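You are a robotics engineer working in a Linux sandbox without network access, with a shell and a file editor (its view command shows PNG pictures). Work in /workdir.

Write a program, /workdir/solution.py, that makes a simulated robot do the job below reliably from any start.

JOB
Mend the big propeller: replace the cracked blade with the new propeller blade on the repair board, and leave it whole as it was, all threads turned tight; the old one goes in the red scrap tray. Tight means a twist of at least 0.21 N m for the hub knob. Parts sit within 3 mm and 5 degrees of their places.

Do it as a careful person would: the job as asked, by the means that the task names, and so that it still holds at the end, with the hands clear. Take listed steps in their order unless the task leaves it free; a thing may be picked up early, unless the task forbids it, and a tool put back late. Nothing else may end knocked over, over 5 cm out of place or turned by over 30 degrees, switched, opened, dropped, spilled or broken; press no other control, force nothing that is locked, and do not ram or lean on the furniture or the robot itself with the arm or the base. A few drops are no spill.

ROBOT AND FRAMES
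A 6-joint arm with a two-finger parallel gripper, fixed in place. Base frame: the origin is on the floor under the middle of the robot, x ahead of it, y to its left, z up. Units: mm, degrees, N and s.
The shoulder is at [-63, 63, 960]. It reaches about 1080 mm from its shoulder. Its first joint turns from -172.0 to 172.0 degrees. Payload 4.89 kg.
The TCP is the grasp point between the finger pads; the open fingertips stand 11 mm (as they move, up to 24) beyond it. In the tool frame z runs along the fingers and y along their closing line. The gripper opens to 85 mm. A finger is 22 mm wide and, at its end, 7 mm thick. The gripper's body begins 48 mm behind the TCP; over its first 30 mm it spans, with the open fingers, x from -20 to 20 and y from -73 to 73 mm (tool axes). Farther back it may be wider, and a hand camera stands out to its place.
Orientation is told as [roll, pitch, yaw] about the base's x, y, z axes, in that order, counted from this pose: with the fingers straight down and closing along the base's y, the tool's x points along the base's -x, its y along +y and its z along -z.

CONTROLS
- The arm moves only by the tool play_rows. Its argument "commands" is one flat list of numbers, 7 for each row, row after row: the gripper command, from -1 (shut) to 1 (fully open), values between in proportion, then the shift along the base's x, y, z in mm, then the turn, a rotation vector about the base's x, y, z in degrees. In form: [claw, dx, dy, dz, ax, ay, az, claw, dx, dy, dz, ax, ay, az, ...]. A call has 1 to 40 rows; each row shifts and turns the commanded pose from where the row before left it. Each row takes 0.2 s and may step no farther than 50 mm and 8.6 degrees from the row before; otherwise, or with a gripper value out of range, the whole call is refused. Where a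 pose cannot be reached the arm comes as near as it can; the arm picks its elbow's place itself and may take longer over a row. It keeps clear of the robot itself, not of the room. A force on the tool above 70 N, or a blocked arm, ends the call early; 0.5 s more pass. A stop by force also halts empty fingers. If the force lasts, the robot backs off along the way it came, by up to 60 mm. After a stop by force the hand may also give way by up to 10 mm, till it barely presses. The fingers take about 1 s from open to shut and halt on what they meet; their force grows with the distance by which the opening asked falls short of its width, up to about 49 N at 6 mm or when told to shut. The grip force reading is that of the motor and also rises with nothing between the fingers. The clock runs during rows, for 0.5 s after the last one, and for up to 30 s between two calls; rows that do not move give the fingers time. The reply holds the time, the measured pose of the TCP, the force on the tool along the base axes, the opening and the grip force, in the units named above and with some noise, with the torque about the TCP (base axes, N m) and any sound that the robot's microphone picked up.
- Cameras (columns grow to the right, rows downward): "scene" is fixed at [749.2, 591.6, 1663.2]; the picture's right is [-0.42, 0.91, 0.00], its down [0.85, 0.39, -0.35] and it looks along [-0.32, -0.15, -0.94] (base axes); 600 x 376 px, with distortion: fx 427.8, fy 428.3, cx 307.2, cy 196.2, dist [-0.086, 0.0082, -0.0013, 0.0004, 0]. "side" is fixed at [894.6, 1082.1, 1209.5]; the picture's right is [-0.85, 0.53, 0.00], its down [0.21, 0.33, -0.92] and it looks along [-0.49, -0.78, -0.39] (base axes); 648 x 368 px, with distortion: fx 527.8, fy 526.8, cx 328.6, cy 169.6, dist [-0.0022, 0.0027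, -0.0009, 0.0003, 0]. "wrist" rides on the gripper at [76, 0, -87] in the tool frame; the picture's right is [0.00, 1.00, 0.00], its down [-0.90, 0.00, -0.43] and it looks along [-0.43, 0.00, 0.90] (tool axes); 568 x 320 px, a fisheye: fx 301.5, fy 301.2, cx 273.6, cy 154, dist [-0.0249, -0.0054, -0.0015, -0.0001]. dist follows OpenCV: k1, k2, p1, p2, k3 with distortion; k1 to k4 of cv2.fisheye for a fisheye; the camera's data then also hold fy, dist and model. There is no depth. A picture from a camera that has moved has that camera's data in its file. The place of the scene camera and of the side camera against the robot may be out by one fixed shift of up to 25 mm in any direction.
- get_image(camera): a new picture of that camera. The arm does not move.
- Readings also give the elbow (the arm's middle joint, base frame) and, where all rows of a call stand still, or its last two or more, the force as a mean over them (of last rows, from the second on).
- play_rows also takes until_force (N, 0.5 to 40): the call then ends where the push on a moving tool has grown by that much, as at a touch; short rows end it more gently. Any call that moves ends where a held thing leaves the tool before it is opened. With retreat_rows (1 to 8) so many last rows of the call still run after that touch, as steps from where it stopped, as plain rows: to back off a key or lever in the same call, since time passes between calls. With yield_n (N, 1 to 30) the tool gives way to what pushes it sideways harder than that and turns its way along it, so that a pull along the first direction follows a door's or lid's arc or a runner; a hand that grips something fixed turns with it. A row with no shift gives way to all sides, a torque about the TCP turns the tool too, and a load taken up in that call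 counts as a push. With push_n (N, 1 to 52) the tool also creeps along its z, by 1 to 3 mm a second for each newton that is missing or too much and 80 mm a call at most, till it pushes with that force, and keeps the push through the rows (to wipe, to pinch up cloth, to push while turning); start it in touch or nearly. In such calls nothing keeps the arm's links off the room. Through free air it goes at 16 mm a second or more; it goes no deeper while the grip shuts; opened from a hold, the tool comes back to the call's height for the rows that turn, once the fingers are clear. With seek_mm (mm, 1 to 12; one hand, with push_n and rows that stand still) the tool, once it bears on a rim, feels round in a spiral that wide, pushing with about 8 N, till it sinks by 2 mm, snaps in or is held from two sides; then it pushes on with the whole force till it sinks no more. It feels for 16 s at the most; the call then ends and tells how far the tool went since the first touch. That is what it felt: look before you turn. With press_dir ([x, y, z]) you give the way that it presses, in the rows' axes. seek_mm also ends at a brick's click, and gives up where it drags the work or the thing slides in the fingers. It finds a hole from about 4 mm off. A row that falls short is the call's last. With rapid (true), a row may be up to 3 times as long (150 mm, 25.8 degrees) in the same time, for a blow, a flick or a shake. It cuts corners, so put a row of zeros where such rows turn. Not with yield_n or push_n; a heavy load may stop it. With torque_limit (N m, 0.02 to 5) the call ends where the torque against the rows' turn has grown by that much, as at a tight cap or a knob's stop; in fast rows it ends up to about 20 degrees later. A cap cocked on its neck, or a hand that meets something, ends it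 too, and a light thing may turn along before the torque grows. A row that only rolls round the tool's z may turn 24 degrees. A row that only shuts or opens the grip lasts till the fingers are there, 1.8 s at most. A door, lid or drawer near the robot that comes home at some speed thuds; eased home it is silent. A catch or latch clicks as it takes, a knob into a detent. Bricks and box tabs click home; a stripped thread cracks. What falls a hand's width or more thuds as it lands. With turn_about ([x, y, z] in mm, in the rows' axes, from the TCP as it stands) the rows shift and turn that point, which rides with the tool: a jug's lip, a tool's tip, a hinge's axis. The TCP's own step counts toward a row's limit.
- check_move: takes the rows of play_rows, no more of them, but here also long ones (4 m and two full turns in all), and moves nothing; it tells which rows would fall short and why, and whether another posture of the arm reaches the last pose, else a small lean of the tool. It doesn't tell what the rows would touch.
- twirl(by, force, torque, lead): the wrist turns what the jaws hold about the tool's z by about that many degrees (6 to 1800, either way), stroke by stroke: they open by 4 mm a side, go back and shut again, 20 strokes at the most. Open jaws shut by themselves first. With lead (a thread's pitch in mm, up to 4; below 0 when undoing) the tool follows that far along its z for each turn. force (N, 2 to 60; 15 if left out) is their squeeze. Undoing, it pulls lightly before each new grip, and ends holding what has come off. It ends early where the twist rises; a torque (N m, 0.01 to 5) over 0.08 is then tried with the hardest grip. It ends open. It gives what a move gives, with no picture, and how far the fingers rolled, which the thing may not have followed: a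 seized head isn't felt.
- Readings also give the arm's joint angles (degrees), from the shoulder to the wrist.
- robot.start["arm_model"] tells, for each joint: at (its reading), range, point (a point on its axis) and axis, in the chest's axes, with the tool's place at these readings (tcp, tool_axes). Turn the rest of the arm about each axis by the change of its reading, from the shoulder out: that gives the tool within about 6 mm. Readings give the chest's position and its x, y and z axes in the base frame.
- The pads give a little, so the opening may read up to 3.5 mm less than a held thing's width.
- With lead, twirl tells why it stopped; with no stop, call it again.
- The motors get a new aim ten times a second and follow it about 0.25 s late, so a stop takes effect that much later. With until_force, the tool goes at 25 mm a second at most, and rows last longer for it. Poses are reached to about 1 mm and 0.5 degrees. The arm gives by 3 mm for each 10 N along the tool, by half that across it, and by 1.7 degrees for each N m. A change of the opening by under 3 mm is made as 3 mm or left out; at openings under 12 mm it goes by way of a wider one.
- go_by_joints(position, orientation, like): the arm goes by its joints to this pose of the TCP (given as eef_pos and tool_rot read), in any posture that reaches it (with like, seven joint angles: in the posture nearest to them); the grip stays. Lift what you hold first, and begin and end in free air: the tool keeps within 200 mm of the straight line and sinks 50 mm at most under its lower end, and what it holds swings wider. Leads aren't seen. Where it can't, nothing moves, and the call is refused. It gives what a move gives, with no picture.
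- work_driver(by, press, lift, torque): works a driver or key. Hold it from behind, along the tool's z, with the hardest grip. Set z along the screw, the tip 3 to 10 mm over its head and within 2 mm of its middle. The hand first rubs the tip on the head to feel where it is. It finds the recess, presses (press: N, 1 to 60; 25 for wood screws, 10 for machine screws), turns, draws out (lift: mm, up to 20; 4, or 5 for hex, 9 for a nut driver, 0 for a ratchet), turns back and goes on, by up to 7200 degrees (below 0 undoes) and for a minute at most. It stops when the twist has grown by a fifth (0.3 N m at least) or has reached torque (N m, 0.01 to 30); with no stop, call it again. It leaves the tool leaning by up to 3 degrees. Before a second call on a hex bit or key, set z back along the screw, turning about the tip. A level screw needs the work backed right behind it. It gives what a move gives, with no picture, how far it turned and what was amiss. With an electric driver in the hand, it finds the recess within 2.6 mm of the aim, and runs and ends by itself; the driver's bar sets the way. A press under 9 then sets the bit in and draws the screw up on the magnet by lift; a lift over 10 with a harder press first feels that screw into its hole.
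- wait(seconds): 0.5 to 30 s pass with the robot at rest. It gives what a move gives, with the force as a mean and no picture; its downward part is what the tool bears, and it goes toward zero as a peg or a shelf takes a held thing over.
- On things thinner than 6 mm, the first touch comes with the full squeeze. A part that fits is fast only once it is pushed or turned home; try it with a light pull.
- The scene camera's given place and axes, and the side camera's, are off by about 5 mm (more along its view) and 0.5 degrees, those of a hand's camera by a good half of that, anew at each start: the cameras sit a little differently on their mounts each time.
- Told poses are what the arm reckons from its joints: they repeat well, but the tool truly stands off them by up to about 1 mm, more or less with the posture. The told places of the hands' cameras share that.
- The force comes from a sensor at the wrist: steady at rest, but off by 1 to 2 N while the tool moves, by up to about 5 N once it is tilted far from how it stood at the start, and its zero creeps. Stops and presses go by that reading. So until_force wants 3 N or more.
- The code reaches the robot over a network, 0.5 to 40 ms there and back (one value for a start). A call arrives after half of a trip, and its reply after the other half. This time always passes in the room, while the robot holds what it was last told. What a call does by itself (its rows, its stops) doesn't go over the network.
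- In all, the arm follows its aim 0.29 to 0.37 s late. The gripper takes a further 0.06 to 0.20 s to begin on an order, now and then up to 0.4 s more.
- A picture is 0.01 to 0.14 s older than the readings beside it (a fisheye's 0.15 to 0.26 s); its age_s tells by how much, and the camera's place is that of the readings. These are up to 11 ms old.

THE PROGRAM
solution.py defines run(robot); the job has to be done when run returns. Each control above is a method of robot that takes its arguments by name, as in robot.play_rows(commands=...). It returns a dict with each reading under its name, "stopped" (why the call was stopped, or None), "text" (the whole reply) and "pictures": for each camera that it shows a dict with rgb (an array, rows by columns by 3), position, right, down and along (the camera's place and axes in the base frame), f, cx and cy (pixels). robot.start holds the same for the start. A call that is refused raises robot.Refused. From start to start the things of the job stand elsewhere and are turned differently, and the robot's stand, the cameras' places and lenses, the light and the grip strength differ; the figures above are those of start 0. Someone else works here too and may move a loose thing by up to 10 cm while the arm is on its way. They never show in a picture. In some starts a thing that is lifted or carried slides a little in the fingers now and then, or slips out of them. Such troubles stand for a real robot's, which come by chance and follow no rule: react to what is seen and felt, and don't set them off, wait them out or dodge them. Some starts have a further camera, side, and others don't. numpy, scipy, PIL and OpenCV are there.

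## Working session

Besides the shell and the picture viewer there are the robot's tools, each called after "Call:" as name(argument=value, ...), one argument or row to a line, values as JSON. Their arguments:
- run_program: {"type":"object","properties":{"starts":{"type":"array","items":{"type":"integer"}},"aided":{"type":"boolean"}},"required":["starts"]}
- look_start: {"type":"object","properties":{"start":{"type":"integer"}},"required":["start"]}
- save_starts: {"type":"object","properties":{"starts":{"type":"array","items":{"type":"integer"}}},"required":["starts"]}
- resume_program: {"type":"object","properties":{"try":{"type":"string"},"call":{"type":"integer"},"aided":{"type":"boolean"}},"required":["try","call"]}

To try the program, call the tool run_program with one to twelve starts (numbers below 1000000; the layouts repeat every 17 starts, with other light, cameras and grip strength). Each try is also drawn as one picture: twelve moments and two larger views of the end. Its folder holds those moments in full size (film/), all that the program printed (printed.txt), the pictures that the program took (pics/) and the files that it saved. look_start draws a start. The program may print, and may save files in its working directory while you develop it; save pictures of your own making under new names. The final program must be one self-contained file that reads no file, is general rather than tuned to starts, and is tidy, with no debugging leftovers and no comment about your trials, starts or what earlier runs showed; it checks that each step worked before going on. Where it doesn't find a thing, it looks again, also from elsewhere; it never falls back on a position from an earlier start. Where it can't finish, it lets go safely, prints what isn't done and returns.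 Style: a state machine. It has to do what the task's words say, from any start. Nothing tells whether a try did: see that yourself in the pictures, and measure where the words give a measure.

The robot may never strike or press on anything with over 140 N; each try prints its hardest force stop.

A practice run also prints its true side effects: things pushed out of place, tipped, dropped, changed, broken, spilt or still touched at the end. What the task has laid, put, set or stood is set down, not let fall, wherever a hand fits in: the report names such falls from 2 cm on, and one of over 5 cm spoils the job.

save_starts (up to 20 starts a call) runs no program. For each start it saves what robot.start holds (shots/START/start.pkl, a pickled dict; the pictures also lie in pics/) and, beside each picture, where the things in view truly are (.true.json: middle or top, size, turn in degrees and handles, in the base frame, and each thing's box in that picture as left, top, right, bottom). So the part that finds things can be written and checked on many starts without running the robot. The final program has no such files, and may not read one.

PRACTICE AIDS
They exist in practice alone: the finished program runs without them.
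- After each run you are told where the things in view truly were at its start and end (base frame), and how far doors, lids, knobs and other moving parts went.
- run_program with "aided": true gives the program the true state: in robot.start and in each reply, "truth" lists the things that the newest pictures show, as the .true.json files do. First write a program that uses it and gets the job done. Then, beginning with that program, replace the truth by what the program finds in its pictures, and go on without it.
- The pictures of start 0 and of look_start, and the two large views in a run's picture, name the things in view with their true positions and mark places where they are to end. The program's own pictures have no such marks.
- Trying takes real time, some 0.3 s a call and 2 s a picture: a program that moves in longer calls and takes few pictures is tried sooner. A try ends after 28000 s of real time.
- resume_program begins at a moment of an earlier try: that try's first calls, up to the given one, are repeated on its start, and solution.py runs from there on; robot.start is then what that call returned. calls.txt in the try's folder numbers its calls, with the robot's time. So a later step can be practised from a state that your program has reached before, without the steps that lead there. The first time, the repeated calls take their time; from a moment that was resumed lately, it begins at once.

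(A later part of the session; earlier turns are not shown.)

```bash
cd /workdir && sed -n 1020,1530p core.py
```

```text
            raise Setback("the cracked blade cannot be told from the sound one")
        self.set_hub(pose.moved(yaw=180 * int(np.argmax(marks))))
        self.fit_mount(views, 8, (16, 12, 8, 5, 3, 2))
        views += [self.look_from(self.hub.moved(x, 0, z, yaw=yaw))
                  for x, z, yaw in ((-25, 62, 180), (0, 58, -90 * self.front), (60, 120, 0), (15, 58, 0))]
        self.fit_mount(views, 8, (24, 18, 12, 8, 5, 3, 2))
        self.hub = self.hub.at_height(self.knob_top() - KNOB_TOP_Z)
        self.fit_mount(views, 0, (10, 6, 4, 3, 2, 2))

    def fit_mount(self, views, height_spread, spans):
        spread = [10, 10, height_spread, 0, 0, 3]
        score, pose, mount = adjust(views, hub_edges, self.hub, spread, spans, self.mount)
        if score < 0.7:
            raise Setback("the hub does not show clearly")
        self.set_hub(pose)
        self.mount = mount

    def knob_top(self):
        """The height of the knob on the hub, felt with shut fingers."""
        seated = self.hub.moved(z=KNOB_TOP_Z + finger_reach(0))
        self.travel(seated.raised(25), 0)
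        if not self.arm.move(seated.raised(-22), 2, touch=4):
            raise Setback("the knob is not on the hub")
        self.arm.move(self.arm.aim.raised(-1.2))
        top = self.arm.pose.p[2] - finger_reach(0)
        self.rise()
        return top

    def measure_hub(self, edges, x):
        """Look at the hub from x along it and follow a small shift of the stand."""
        for shift, height in ((0, TRAVEL_Z), (-12, TRAVEL_Z + 20)):
            view = self.look_from(self.hub.moved(x + shift, 0, height))
            score, pose, _ = adjust([view], edges, self.hub, [2, 2, 0, 0, 0, 0.3])
            if score > 0.65:
                self.hub = pose
                self.places.update({name: self.seat(name) for name in self.mounted - {"knob"}})
                return True
        return False

    def blade_swing(self, name):
        """How far the middle of a mounted blade lies off the hub's line."""
        seat = self.seat(name)
        if self.arm.gap < 45:
            self.rise()
            self.arm.open(50)
        for x in (105, 85):
            view = self.look_from(self.reachable(seat.moved(x).at_height(self.hub.p[2] + TRAVEL_Z), 0))
            score, pose, _ = adjust([view], wing_edges, seat, [1, 0.2, 0.2, 0, 0, 2], (12, 8, 5, 3, 2))
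            if score > 0.45:
                return seat.into(pose.out(BLADE.middle))[1]
        raise Setback(f"the {name} does not show on the hub")

    def locate(self, name):
        """Measure a thing's pose: where it was last, or else wherever it can be spotted."""
        last = self.places.pop(name, None)
        self.mounted.discard(name)
        if last is not None and self.inspect(name, last):
            return self.places[name]
        for number in range(len(LOOKOUTS)):
            if self.search(name, self.overview(number)):
                return self.places[name]
        raise Setback(f"the {name} is not to be found")

    def candidates(self, name, views, near, radius):
        shape = SHAPES[name]
        heights = self.board + np.array([15] if shape is TRAY else [-5, 6, 16, 28, 40, 52, 64])
        spread = [5, 5, 0, 0, 0, 3] if shape is TRAY else [4, 3, 4, 0, 5, 3]
        found = spot(self.sights(views, name), shape, heights, spread, near, radius)
        return [pose for score, pose in found if score > 0.25]

    def search(self, name, view):
        """Inspect what looks like the thing in an overview; tell whether it was found."""
        guesses = self.candidates(name, [view], self.hub.out([0, 70 * self.front, 0]), 400)
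        guesses = [guess for guess in guesses if self.hub.into(guess.p)[1] * self.front > -120]
        return any(self.inspect(name, guess) for guess in guesses[:2])

    def inspect(self, name, guess):
        """Look at a thing closely from two sides; note its pose if it is there."""
        shape = SHAPES[name]
        guess = self.canonical(name, guess)
        middle = level(guess.out([60 if shape is BLADE else 0, 0, 0]), guess.yaw)
        middle = middle.at_height(self.hub.p[2] + TRAVEL_Z)
        if shape is TRAY:
            spread, views = [6, 6, 1, 0, 0, 3], [self.look_from(self.reachable(middle.moved(z=25), 0))]
        else:
            side = self.hub.moved(yaw=-90 * self.front).yaw
            across = min((middle.moved(yaw=yaw) for yaw in (90, -90)), key=lambda p: abs(wrap(p.yaw - side)))
            spread = [4, 4, 4, 8, 4, 4]
            views = [self.look_from(self.reachable(across, 5)), self.look_from(self.reachable(middle, 0))]
        sights, fits = self.sights(views, name), []
        for start in [guess] + self.candidates(name, views, middle.p, 160 if shape is BLADE else 70)[:3]:
            for attitude in self.attitudes(name, start):
                score, pose, _ = adjust(views, shape.edges, attitude, spread)
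                colours = likeness(sights, shape, pose.p[None], pose.R[None])[0]
                overturned = name == "new blade" and pose.R[2, 2] < 0
                fits.append((score - 0.15 * overturned if colours > 0.15 else 0, pose))
        score, pose = max(fits, key=lambda fit: fit[0])
        if score < 0.45 or (name == "new blade" and crack_marks(views[0], pose) > 0.03):
            return False
        pose = self.canonical(name, pose)
        if pose.tilt < 12:
            flat = level(pose.p, pose.yaw)
            flat_score, flat, _ = adjust(views, shape.edges, flat, [2, 2, 2, 0, 0, 2], (4, 3, 2))
            pose = flat if flat_score > score - 0.1 else pose
        self.places[name] = self.knob_way_up(pose, views[0]) if name == "knob" else pose
        return True

    def knob_way_up(self, pose, view):
        """The knob's pose with z towards its top, told by the hole in its underside."""
        if pose.tilt > 55:
            axis = level(pose.p, pose.moved(pitch=90).yaw).at_height(self.hub.p[2] + TRAVEL_Z)
            hand = max((axis.moved(yaw=yaw).moved(-70) for yaw in (0, 180)),
                       key=lambda end: (self.arm.can_turn_to(end), self.hub.into(end.p)[1] * self.front))
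            self.arm.open(70)
            view = self.look_from(hand)
            pose = adjust([view], knob_edges, pose, [2, 2, 1, 0, 0, 0])[1]
        return pose.moved(roll=180) if shows_hole(view, pose) == (pose.into(view.pose.p)[2] > 0) else pose

    def still_there(self, name):
        """From where the hand is: tell whether a thing lies where it was seen, and follow a small shift."""
        shape = SHAPES[name]
        spread = [2, 2, 0, 0, 0, 0 if shape is KNOB else 2]
        score, pose, _ = adjust([self.look()], shape.edges, self.places[name], spread)
        if score > 0.45:
            self.places[name] = pose
        return score > 0.25

    def reachable(self, hand, ahead):
        """The hand pose, or its opposite if the wrist cannot turn to it, moved so far ahead."""
        return (hand if self.arm.can_turn_to(hand) else hand.moved(yaw=180)).moved(ahead)

    @staticmethod
    def attitudes(name, pose):
        """The ways in which a thing may lie at this pose."""
        if name == "knob":
            slants = [(0, 0), *product(range(0, 180, 30), [90]), *product(range(0, 360, 90), [35])]
            return [level(pose.p, yaw).moved(pitch=pitch) for yaw, pitch in slants]
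        rolls = {"tray": [0], "yoke": [0, 45, -45, 90]}.get(name, [0, 35, -35, 180])
        return [pose.moved(roll=roll) for roll in rolls]

    def canonical(self, name, pose):
        """Of the poses that look the same, the one most like the hub's.

        A yoke on its side is taken to have rolled away from the stand. A slanted knob has its y level.
        """
        away = self.hub.R[:, 1] * np.sign(self.hub.into(pose.p)[1])
        if name in ("yoke", "knob") and pose.R[:, 2] @ (UP + 0.5 * away) < 0:
            pose = pose.moved(roll=180)
        if name == "knob" and pose.tilt > 12:
            return pose.moved(yaw=np.degrees(np.arctan2(pose.R[2, 1], pose.R[2, 0])))
        yaws = {"knob": range(0, 360, 2), "yoke": (0, 180), "tray": (0, 180)}.get(name, (0,))
        return max((pose.moved(yaw=yaw) for yaw in yaws), key=lambda p: p.R[:, 0] @ self.hub.R[:, 0])

    def measure_grip(self):
        """See how a part that is held the plain way sits in the fingers now."""
        if not self.plain_grip(20):
            return
        shape, view = SHAPES[self.held], self.arm.look(self.mount)
        edges = root_edges if shape is BLADE else shape.edges
        spread = {YOKE: [2, 0.5, 2, 0, 3, 0.3], KNOB: [1.5, 0.5, 1.5, 0, 0, 0],
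                  BLADE: [1, 0.5, 0.7, 0, 2, 0]}[shape]
        score, pose, _ = adjust([view], edges, view.hand @ self.grip, spread, (6, 4, 3, 2))
        if score > 0.5:
            self.grip = view.hand.inverse() @ pose

    # ------------------------------------------------------------ moving the hand

    def above(self, hand):
        """The hand drawn back along its fingers to the height for travelling."""
        return hand.moved(z=max(self.hub.p[2] + TRAVEL_Z - hand.p[2], 0) / hand.R[2, 2])

    def rise(self):
        if self.arm.aim.p[2] < self.hub.p[2] + TRAVEL_Z - 1:
            self.arm.move(self.above(self.arm.aim), 20)

    def travel(self, goal, gap=None):
        """Go clear over everything to above goal, with the fingers opened to gap."""
        self.rise()
        if gap is not None:
            self.arm.open(gap)
        goal = self.above(goal)
        if self.arm.aim.p[2] > goal.p[2] + 150:
            self.arm.move(goal.raised(100))
        self.arm.move(goal, 20 if self.held else 40)

    def has_room(self, hand, points, blocks, room):
        """Whether points of the hand keep room from the blocks on its way down, and the arm gets there."""
        (roll, pitch, _), top = hand.angles, self.above(hand)
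        if not (np.clip([roll, pitch], *np.add(LEAN, [[-3], [3]])) == [roll, pitch]).all():
            return False
        return (self.arm.can_turn_to(hand)
                and all(distance_to(blocks, between(hand, top, share).out(points)) > room
                        for share in (0, 0.08, 0.16, 0.25, 0.35, 0.5, 0.7))
                and self.arm.reaches(top))

    def over_knob(self, yaw, rise):
        height = SEATS["knob"].p[2] + rise - KNOB.depth + finger_reach(KNOB.width)
        return level(self.hub.p + height * UP, yaw)

    def go_round_knob(self):
        rise = np.clip(self.places["knob"].p[2] - self.seat("knob").p[2] - 0.5, 0, 7)
        self.travel(self.over_knob(self.hub.yaw, rise), 42)
        if self.arm.move(self.over_knob(self.hub.yaw, rise), 5, touch=8):
            raise Setback("the fingers did not get round the knob")

    def centre_on_hub(self):
        lowest = self.over_knob(0, 0).p[2]
        self.arm.move(level([*self.hub.p[:2], max(self.arm.aim.p[2], lowest)], self.arm.aim.yaw))

    def round_blade(self, name):
        """A hand pose with the fingers on both sides of a mounted blade's tip, leaning if it is far."""
        for lean, yaw in product((0, 12, 24, 36), (0, 180)):
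            tips = self.seat(name).moved(yaw=0.2).moved(133 + 0.2 * lean, 0, -12, pitch=-lean)
            hand = tips.moved(z=finger_reach(24), yaw=yaw)
            if self.has_room(hand, hand_points(24, 50), self.blocks(but=name), 3) and self.arm.reaches(hand):
                return hand
        raise Setback(f"the fingers cannot get round the {name}")

    def hand_for(self, goal):
        return goal @ self.grip.inverse()

    # ------------------------------------------------------------ handling parts

    @staticmethod
    def righting(grip):
        """The hand's lean that brings a part held so as near to upright as it can come."""
        axis = np.cross(grip.R[:, 2], UP)[:2]
        roll, pitch = np.clip(grip.tilt * axis / (np.linalg.norm(axis) + 1e-9), *LEAN)
        return Pose([0, 0, 0], turn([roll, pitch, 0]))

    def grips(self, name):
        """Ways to take a part where it lies, the best first: (its pose in the hand, its widths).

        The hand is square to the part, or else level round a part that leans.
        """
        shape, pose, ways = SHAPES[name], self.places[name], []
        if name == "cracked blade" and pose.R[2, 2] < 0:
            pose = pose.moved(roll=180)
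        quarter = max(turn([[0, 0, 0], [180, 0, 0], [90, 0, 0], [-90, 0, 0], [0, 90, 0], [0, -90, 0]]),
                      key=lambda R: (pose.R @ R)[2, 2])
        half = np.round(np.abs(quarter.T @ shape.half), 1)
        for spin in range(-180, 180, 15 if half[0] == half[1] else 180 if shape is BLADE else 90):
            lying = (pose @ Pose([0, 0, 0], quarter)).moved(yaw=spin)
            length, width = 2 * (half[1::-1] if spin % 180 else half[:2])
            lean = np.degrees(np.arctan2(lying.R[2, 1], lying.R[2, 2]))
            shifts = [shift for shift in (0, 8, -8, 18, -18, 30, -30) if abs(shift) <= max(length / 2 - 8, 0)]
            rolls = (0, -lean) if abs(lean) > 5 else (0,)
            for roll, shift, pitch, lift in product(rolls, shifts, (0, 14, -14, 28, -28, 42), (0, 2)):
                _, across, height = np.abs(turn([roll, 0, 0])) @ [0, width, 2 * half[2]]
                slant = np.radians(abs(pitch))
                depth = min(shape.depth, (height / 2 - 1.3 - 11 * np.sin(slant)) / np.cos(slant)) - lift
                hand = lying.moved(shift, roll=roll).moved(pitch=pitch).moved(z=finger_reach(across) - depth)
                grip = hand.inverse() @ pose
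                cost = (abs(spin) / 30 + abs(shift) / 3 + abs(pitch) / 2 + abs(roll) / 2 + 3 * lift
                        + 40 * (width > 70) + max((self.righting(grip) @ grip).tilt, 45))
                ways.append((cost, hand.inverse() @ self.places[name], (width, max(width, across))))
        return [way[1:] for way in sorted(ways, key=lambda way: way[0])]

    def plan_grip(self, name):
        """A grip for which the hand has room: (the part's pose in the hand, widths, opening), or None."""
        pose, blocks, grips = self.places[name], self.blocks(but=name), self.grips(name)
        floor = min(self.board, pose.out(np.vstack(SHAPES[name].solids))[:, 2].min())
        for room, (grip, widths), slack in product((3, 1), grips, (16, 10)):
            hand, gap = pose @ grip.inverse(), min(round(widths[1]) + slack, 85)
            shut = hand.out(hand_points(widths[0] + 1))
            if (shut[:, 2].min() > floor + 0.3 and distance_to(blocks, shut) > 0.5
                    and self.has_room(hand, hand_points(gap), blocks, room + 2 * self.snags[name])):
                return grip, widths, gap
        return None

    def pushes(self, name):
        """Ways to push a part, first those that give the fingers most room round it.

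        Each is a frame whose x points into the face that is pushed, and the shift.
        """
        shape, pose, blocks = SHAPES[name], self.places[name], self.blocks(but=name)
        start = level(pose.p, self.hub.yaw if shape is KNOB else pose.yaw)
        fingers = hand_points(shape.width + 12) + (finger_reach(shape.width) + 2 - shape.half[2]) * UP
        spine = grid(np.linspace(shape.shell[:, 0].min(), shape.shell[:, 0].max(), 12), [0], 1)
        least, ways = min(distance_to(blocks, start.out(spine)), 4) - 1, []
        for face, slant in product((0, 90, -90) if shape is BLADE else (0, 90, -90, 180), (0, 35, -35)):
            for length in range(10, 121, 5):
                x, y, _ = turn([0, 0, face + slant]) @ [length, 0, 0]
                end = start.moved(x, y, yaw=-0.5 * y * (shape is BLADE))
                u, v, _ = self.hub.into(end.p)
                if distance_to(blocks, end.out(spine)) < least or abs(u) > 270 or v * self.front > 140:
                    break
                room = min(distance_to(blocks, end.out(fingers)), 8)
                ways.append((length / 25 + abs(slant) / 30 - room, start.moved(yaw=face), end.p - start.p))
        return [way[1:] for way in sorted(ways, key=lambda way: way[0])]

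    def push_clear(self, name):
        """With the shut fingers behind it, push a part to where there is more room."""
        pose, points, blocks = self.places[name], hand_points(0), self.blocks(but=name)
        away = self.hub.R[:, 1] * np.sign(self.hub.into(pose.p)[1])
        ways = product(self.pushes(name), (0, 20), (0, 4, -4, 8, -8), (90, -90, 0, 180))
        for (face, shift), lean, aside, yaw in ways:
            hand = Pose(face.p, turn(lean * np.cross(UP, away)) @ face.moved(yaw=yaw).R)
            block, tips = face.into(pose.out(SHAPES[name].solids[0])), face.into(hand.out(points))
            tips = tips[tips[:, 2] < tips[:, 2].min() + 8]
            hand.p = face.out([block[:, 0].min() - tips[:, 0].max() - 3, aside - tips[:, 1].mean(),
                               max(block[:, 2].min(), self.board - face.p[2]) - tips[:, 2].min() + 2])
            start, end = hand.p + 3 * face.R[:, 0], hand.p + 3 * face.R[:, 0] + shift
            passed = (Pose(p, hand.R).out(points) for p in np.linspace(start, end, 8))
            if (all(distance_to(blocks, shifted) > 1.5 for shifted in passed)
                    and self.has_room(hand, points, blocks, 1.5)):
                self.travel(hand, 0)
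                self.arm.move(hand.moved(z=20), 10)
                if not self.arm.move(hand, 3, touch=5):
                    self.arm.move(Pose(start, hand.R), 3, touch=9)
                    self.arm.move(Pose(end, hand.R), 3, touch=9)
                    self.places[name] = Pose(pose.p + self.arm.aim.p - start, pose.R)
                    self.arm.move(Pose(self.arm.aim.p - 3 * face.R[:, 0], hand.R))
                return

    def pick(self, name):
        """Grip a part where it was seen and lift it free."""
        plan = self.plan_grip(name)
        if plan is None:
            self.push_clear(name)
            self.snags[name] = 0
            raise Setback(f"there was no room for the fingers round the {name}")
        grip, widths, gap = plan
        hand = self.places[name] @ grip.inverse()
        self.travel(hand, gap)
        self.arm.move(hand.moved(z=25), 20)
        if name in self.mounted:
            self.mounted.remove(name)
        elif self.still_there(name):
            hand = self.places[name] @ grip.inverse()
            self.arm.move(hand.moved(z=14), 10)
        else:
            raise Setback(f"the {name} is no longer where it was")
        if self.arm.move(hand, 3, touch=6) and np.linalg.norm(self.arm.pose.p - hand.p) > 2.5:
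            self.snags[name] += 1
            raise Setback(f"the fingers did not get round the {name}")
        self.snags[name] = 0
        if not self.arm.grip(*widths):
            raise Setback(f"the fingers did not close on the {name}")
        if name == "knob" and grip.tilt < 45:
            grip = grip.moved(yaw=-grip.yaw)
        self.take_over(name, Pose(self.arm.pose.into(self.places[name].p) * [1, 0, 1], grip.R))
        if self.arm.move(self.arm.aim.moved(z=18 if hand.tilt < 10 else 35), 4, touch=15):
            self.arm.open(gap)
            raise Setback(f"the {name} is caught")
        self.measure_grip()

    def take_over(self, name, grip):
        self.held, self.grip = name, grip
        self.places.pop(name, None)
        self.mounted.discard(name)

    def plain_grip(self, slant=6):
        """Whether the part is held from above, near its middle and across its width."""
        return self.grip.rotation < slant and abs(self.grip.p[0]) < 6

    def fetch(self, name):
        """Pick a part up for fitting. One that could only be gripped askew is laid down flat first."""
        self.pick(name)
        if self.plain_grip():
            return True
        self.lay_aside()
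        return False

    def clear_height(self, goal):
        """The height of the hand at which it and its load just pass over all on the way to goal."""
        load = np.vstack([self.grip.out(SHAPES[self.held].shell), hand_points(self.arm.load)])
        points = np.vstack([pose.at_height(0).out(load) for pose in self.arm.path(goal, 8, 4)])
        height = self.board - points[:, 2].min()
        for frame, low, high in self.blocks():
            corners = frame.out(list(product(*zip(low, high))))
            flat = level(frame.p, frame.yaw)
            outer, local = flat.into(corners)[:, :2], flat.into(points)[:, :2]
            over = ((local > outer.min(0) - 5) & (local < outer.max(0) + 5)).all(1)
            if over.any():
                height = max(height, corners[:, 2].max() - points[over, 2].min())
        return height

    def carry(self, goal, above=12):
        """Bring the held part to above goal, no higher than needed.

        The stand is left or met squarely, a blade with its tip turned away from the tray.
        """
        end, blade = self.hand_for(goal), SHAPES[self.held] is BLADE
        legs = [end]
        for near, far in ((self.arm.aim, end), (end, self.arm.aim)):
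            x, y, _ = self.hub.into(near.p)
            if abs(y) < 35 <= abs(self.hub.into(far.p)[1]):
                axes = turn(-12 * self.front * UP) @ near.R if blade else near.R
                legs.insert(0, Pose(self.hub.out([x, 70 * self.front, 0]), axes))
        for leg in legs:
            height = self.clear_height(leg) + 16
            if leg is end:
                height = max(height, end.p[2] + above)
            if abs(height - self.arm.aim.p[2]) > 2:
                self.arm.move(self.arm.aim.at_height(height), 15)
            self.arm.move(leg.at_height(height), 25)

    def set_down(self, goal):
        """Lower the part to goal and let go once it rests there. Tells whether it did."""
        self.measure_grip()
        hand = self.hand_for(goal)
        touched = self.arm.move(hand.raised(-16), 3, touch=4)
        if touched and self.arm.pose.p[2] > hand.p[2] + 9:
            self.arm.move(self.arm.aim.raised(15), 5)
            return False
        self.let_go(self.arm.pose @ self.grip)
        return True

    def lower_here(self):
        self.arm.move(self.arm.aim.at_height(self.board), 3, touch=4)
        self.let_go(self.arm.pose @ self.grip)

    def let_go(self, place):
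        """Open the fingers. A leaning part sinks onto the lower one and tips over as that is drawn out."""
        width = self.arm.gap
        self.places[self.held], self.held = place, None
        if abs(self.arm.aim.angles[0]) > 15:
            self.arm.move(self.arm.aim.raised(1))
            self.arm.open(width + 4.5)
            self.arm.move(self.arm.aim.moved(z=16), 3)
        self.arm.open(width + 10)
        self.rise()

    def free_spot(self):
        """A pose for the held part on bare board, as upright as the hand can make it, with room round it."""
        shape, blocks, view = SHAPES[self.held], self.blocks(), self.survey_view
        lean, spots = self.righting(self.grip), []
        wanted = PARKING[shape] if lean.tilt < 10 else (-10, 90)
        low, high = shape.shell.min(0), shape.shell.max(0)
        footprint = grid(np.linspace(low[0], high[0], 12), np.linspace(low[1], high[1], 4), 0)
        patch = np.vstack([footprint, grid((-12, 0, 12), (-28, 28), 0)])
        for rank, yaw in enumerate((-(lean @ self.grip).yaw, 0, 180, -90 * self.front)):
            part = self.hub.moved(yaw=yaw) @ lean @ self.grip
            part.p = -part.R @ shape.middle * [1, 1, 0]
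            lowest = part.out(np.vstack(shape.solids))[:, 2].min()
            for x, y in product(range(-250, 251, 10), range(60, 141, 10)):
                pose = Pose(part.p + self.hub.out([x, y * self.front, BOARD_Z - lowest]), part.R)
                ground = level(pose.p, pose.yaw).at_height(self.board)
                bare = np.mean(view.colours[(*view.index(ground.out(patch)), WOOD)] > 0.5)
                room = min(distance_to(blocks, ground.out(footprint + 8 * UP)), 11)
                cost = np.hypot(*np.subtract(wanted, [x, y])) + 60 * rank - 25 * room - 600 * bare
                spots.append((cost, pose))
        fingers = hand_points(self.arm.load + 1, self.arm.load + 10)
        for _, pose in sorted(spots, key=lambda item: item[0])[:600]:
            if self.has_room(self.hand_for(pose), fingers, blocks, 3):
                return pose
        raise Setback("there is no free place on the board")

    def lay_aside(self):
        for _ in range(3):
            goal = self.free_spot()
            if self.plain_grip():
                self.parked[self.held] = goal.p
            self.carry(goal)
            if self.set_down(goal):
                return
            taken = level(goal.p, self.hub.yaw).at_height(self.board)
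            self.fixed.append((taken, [-30, -30, 0], [30, 30, 25]))
        raise Setback("there is no free place on the board")

    def park(self, name):
        """Tell whether the part lies out of the way; if not, lay it aside."""
        pose, distance = self.locate(name), 120 if self.visits["park_" + name] < TRIES / 2 else 50
        aside = (abs(self.hub.into(pose.p)[1]) > distance
                 or np.linalg.norm(pose.p - self.parked.get(name, np.inf)) < 15)
        if aside and pose.p[2] < self.board + 10 and pose.tilt < 10:
            return True
        self.pick(name)
        self.lay_aside()
        return False

    def insert(self, depth):
        """Lower the held part over the pins, feeling round for them if it lands on their tops."""
        name = self.held
        seat = self.seat(name)
        self.carry(seat, depth + 6)
        self.measure_grip()
        offsets = [(0, 0), (1, 0), (-1, 0), (0, 1), (0, -1), (1, 1), (-1, -1), (1, -1), (-1, 1),
                   (2, 0), (-2, 0), (0, 2), (0, -2), (3, 0), (-3, 0)]
        for x, y in offsets:
            hand = self.hand_for(seat.moved(1.1 * x, 1.1 * y))
            self.arm.move(hand.raised(depth + 4), 5)
            touched = self.arm.move(hand.raised(-5), 1.5, touch=6)
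            height = self.arm.pose.p[2] - hand.p[2]
            if touched and 2 < height < depth - 2.5:
                self.arm.move(hand.raised(-3), 1, touch=12)
                height = self.arm.pose.p[2] - hand.p[2]
            if height < 3:
                self.let_go(seat.raised(0.2))
                return
            self.arm.move(self.arm.aim.at_height(hand.p[2] + max(depth, height) + 4), 5)
            if (x, y) in ((0, 0), (0, -1)):
                self.measure_grip()
        raise Setback(f"the {name} did not go onto the pins")

    def straighten(self, name):
        """Let the jaws, a little wider than the blade, push it into line."""
        for gap in (26, 24, 22.5):
            if abs(self.blade_swing(name)) < 0.7:
                return
            hand = self.round_blade(name)
            self.travel(hand, 50)
            if self.arm.move(hand, 5, touch=4):
                raise Setback(f"the fingers did not get round the {name}")
            self.arm.open(gap)
            self.arm.open(50)


def run(robot):
    Mender(robot).run()
```

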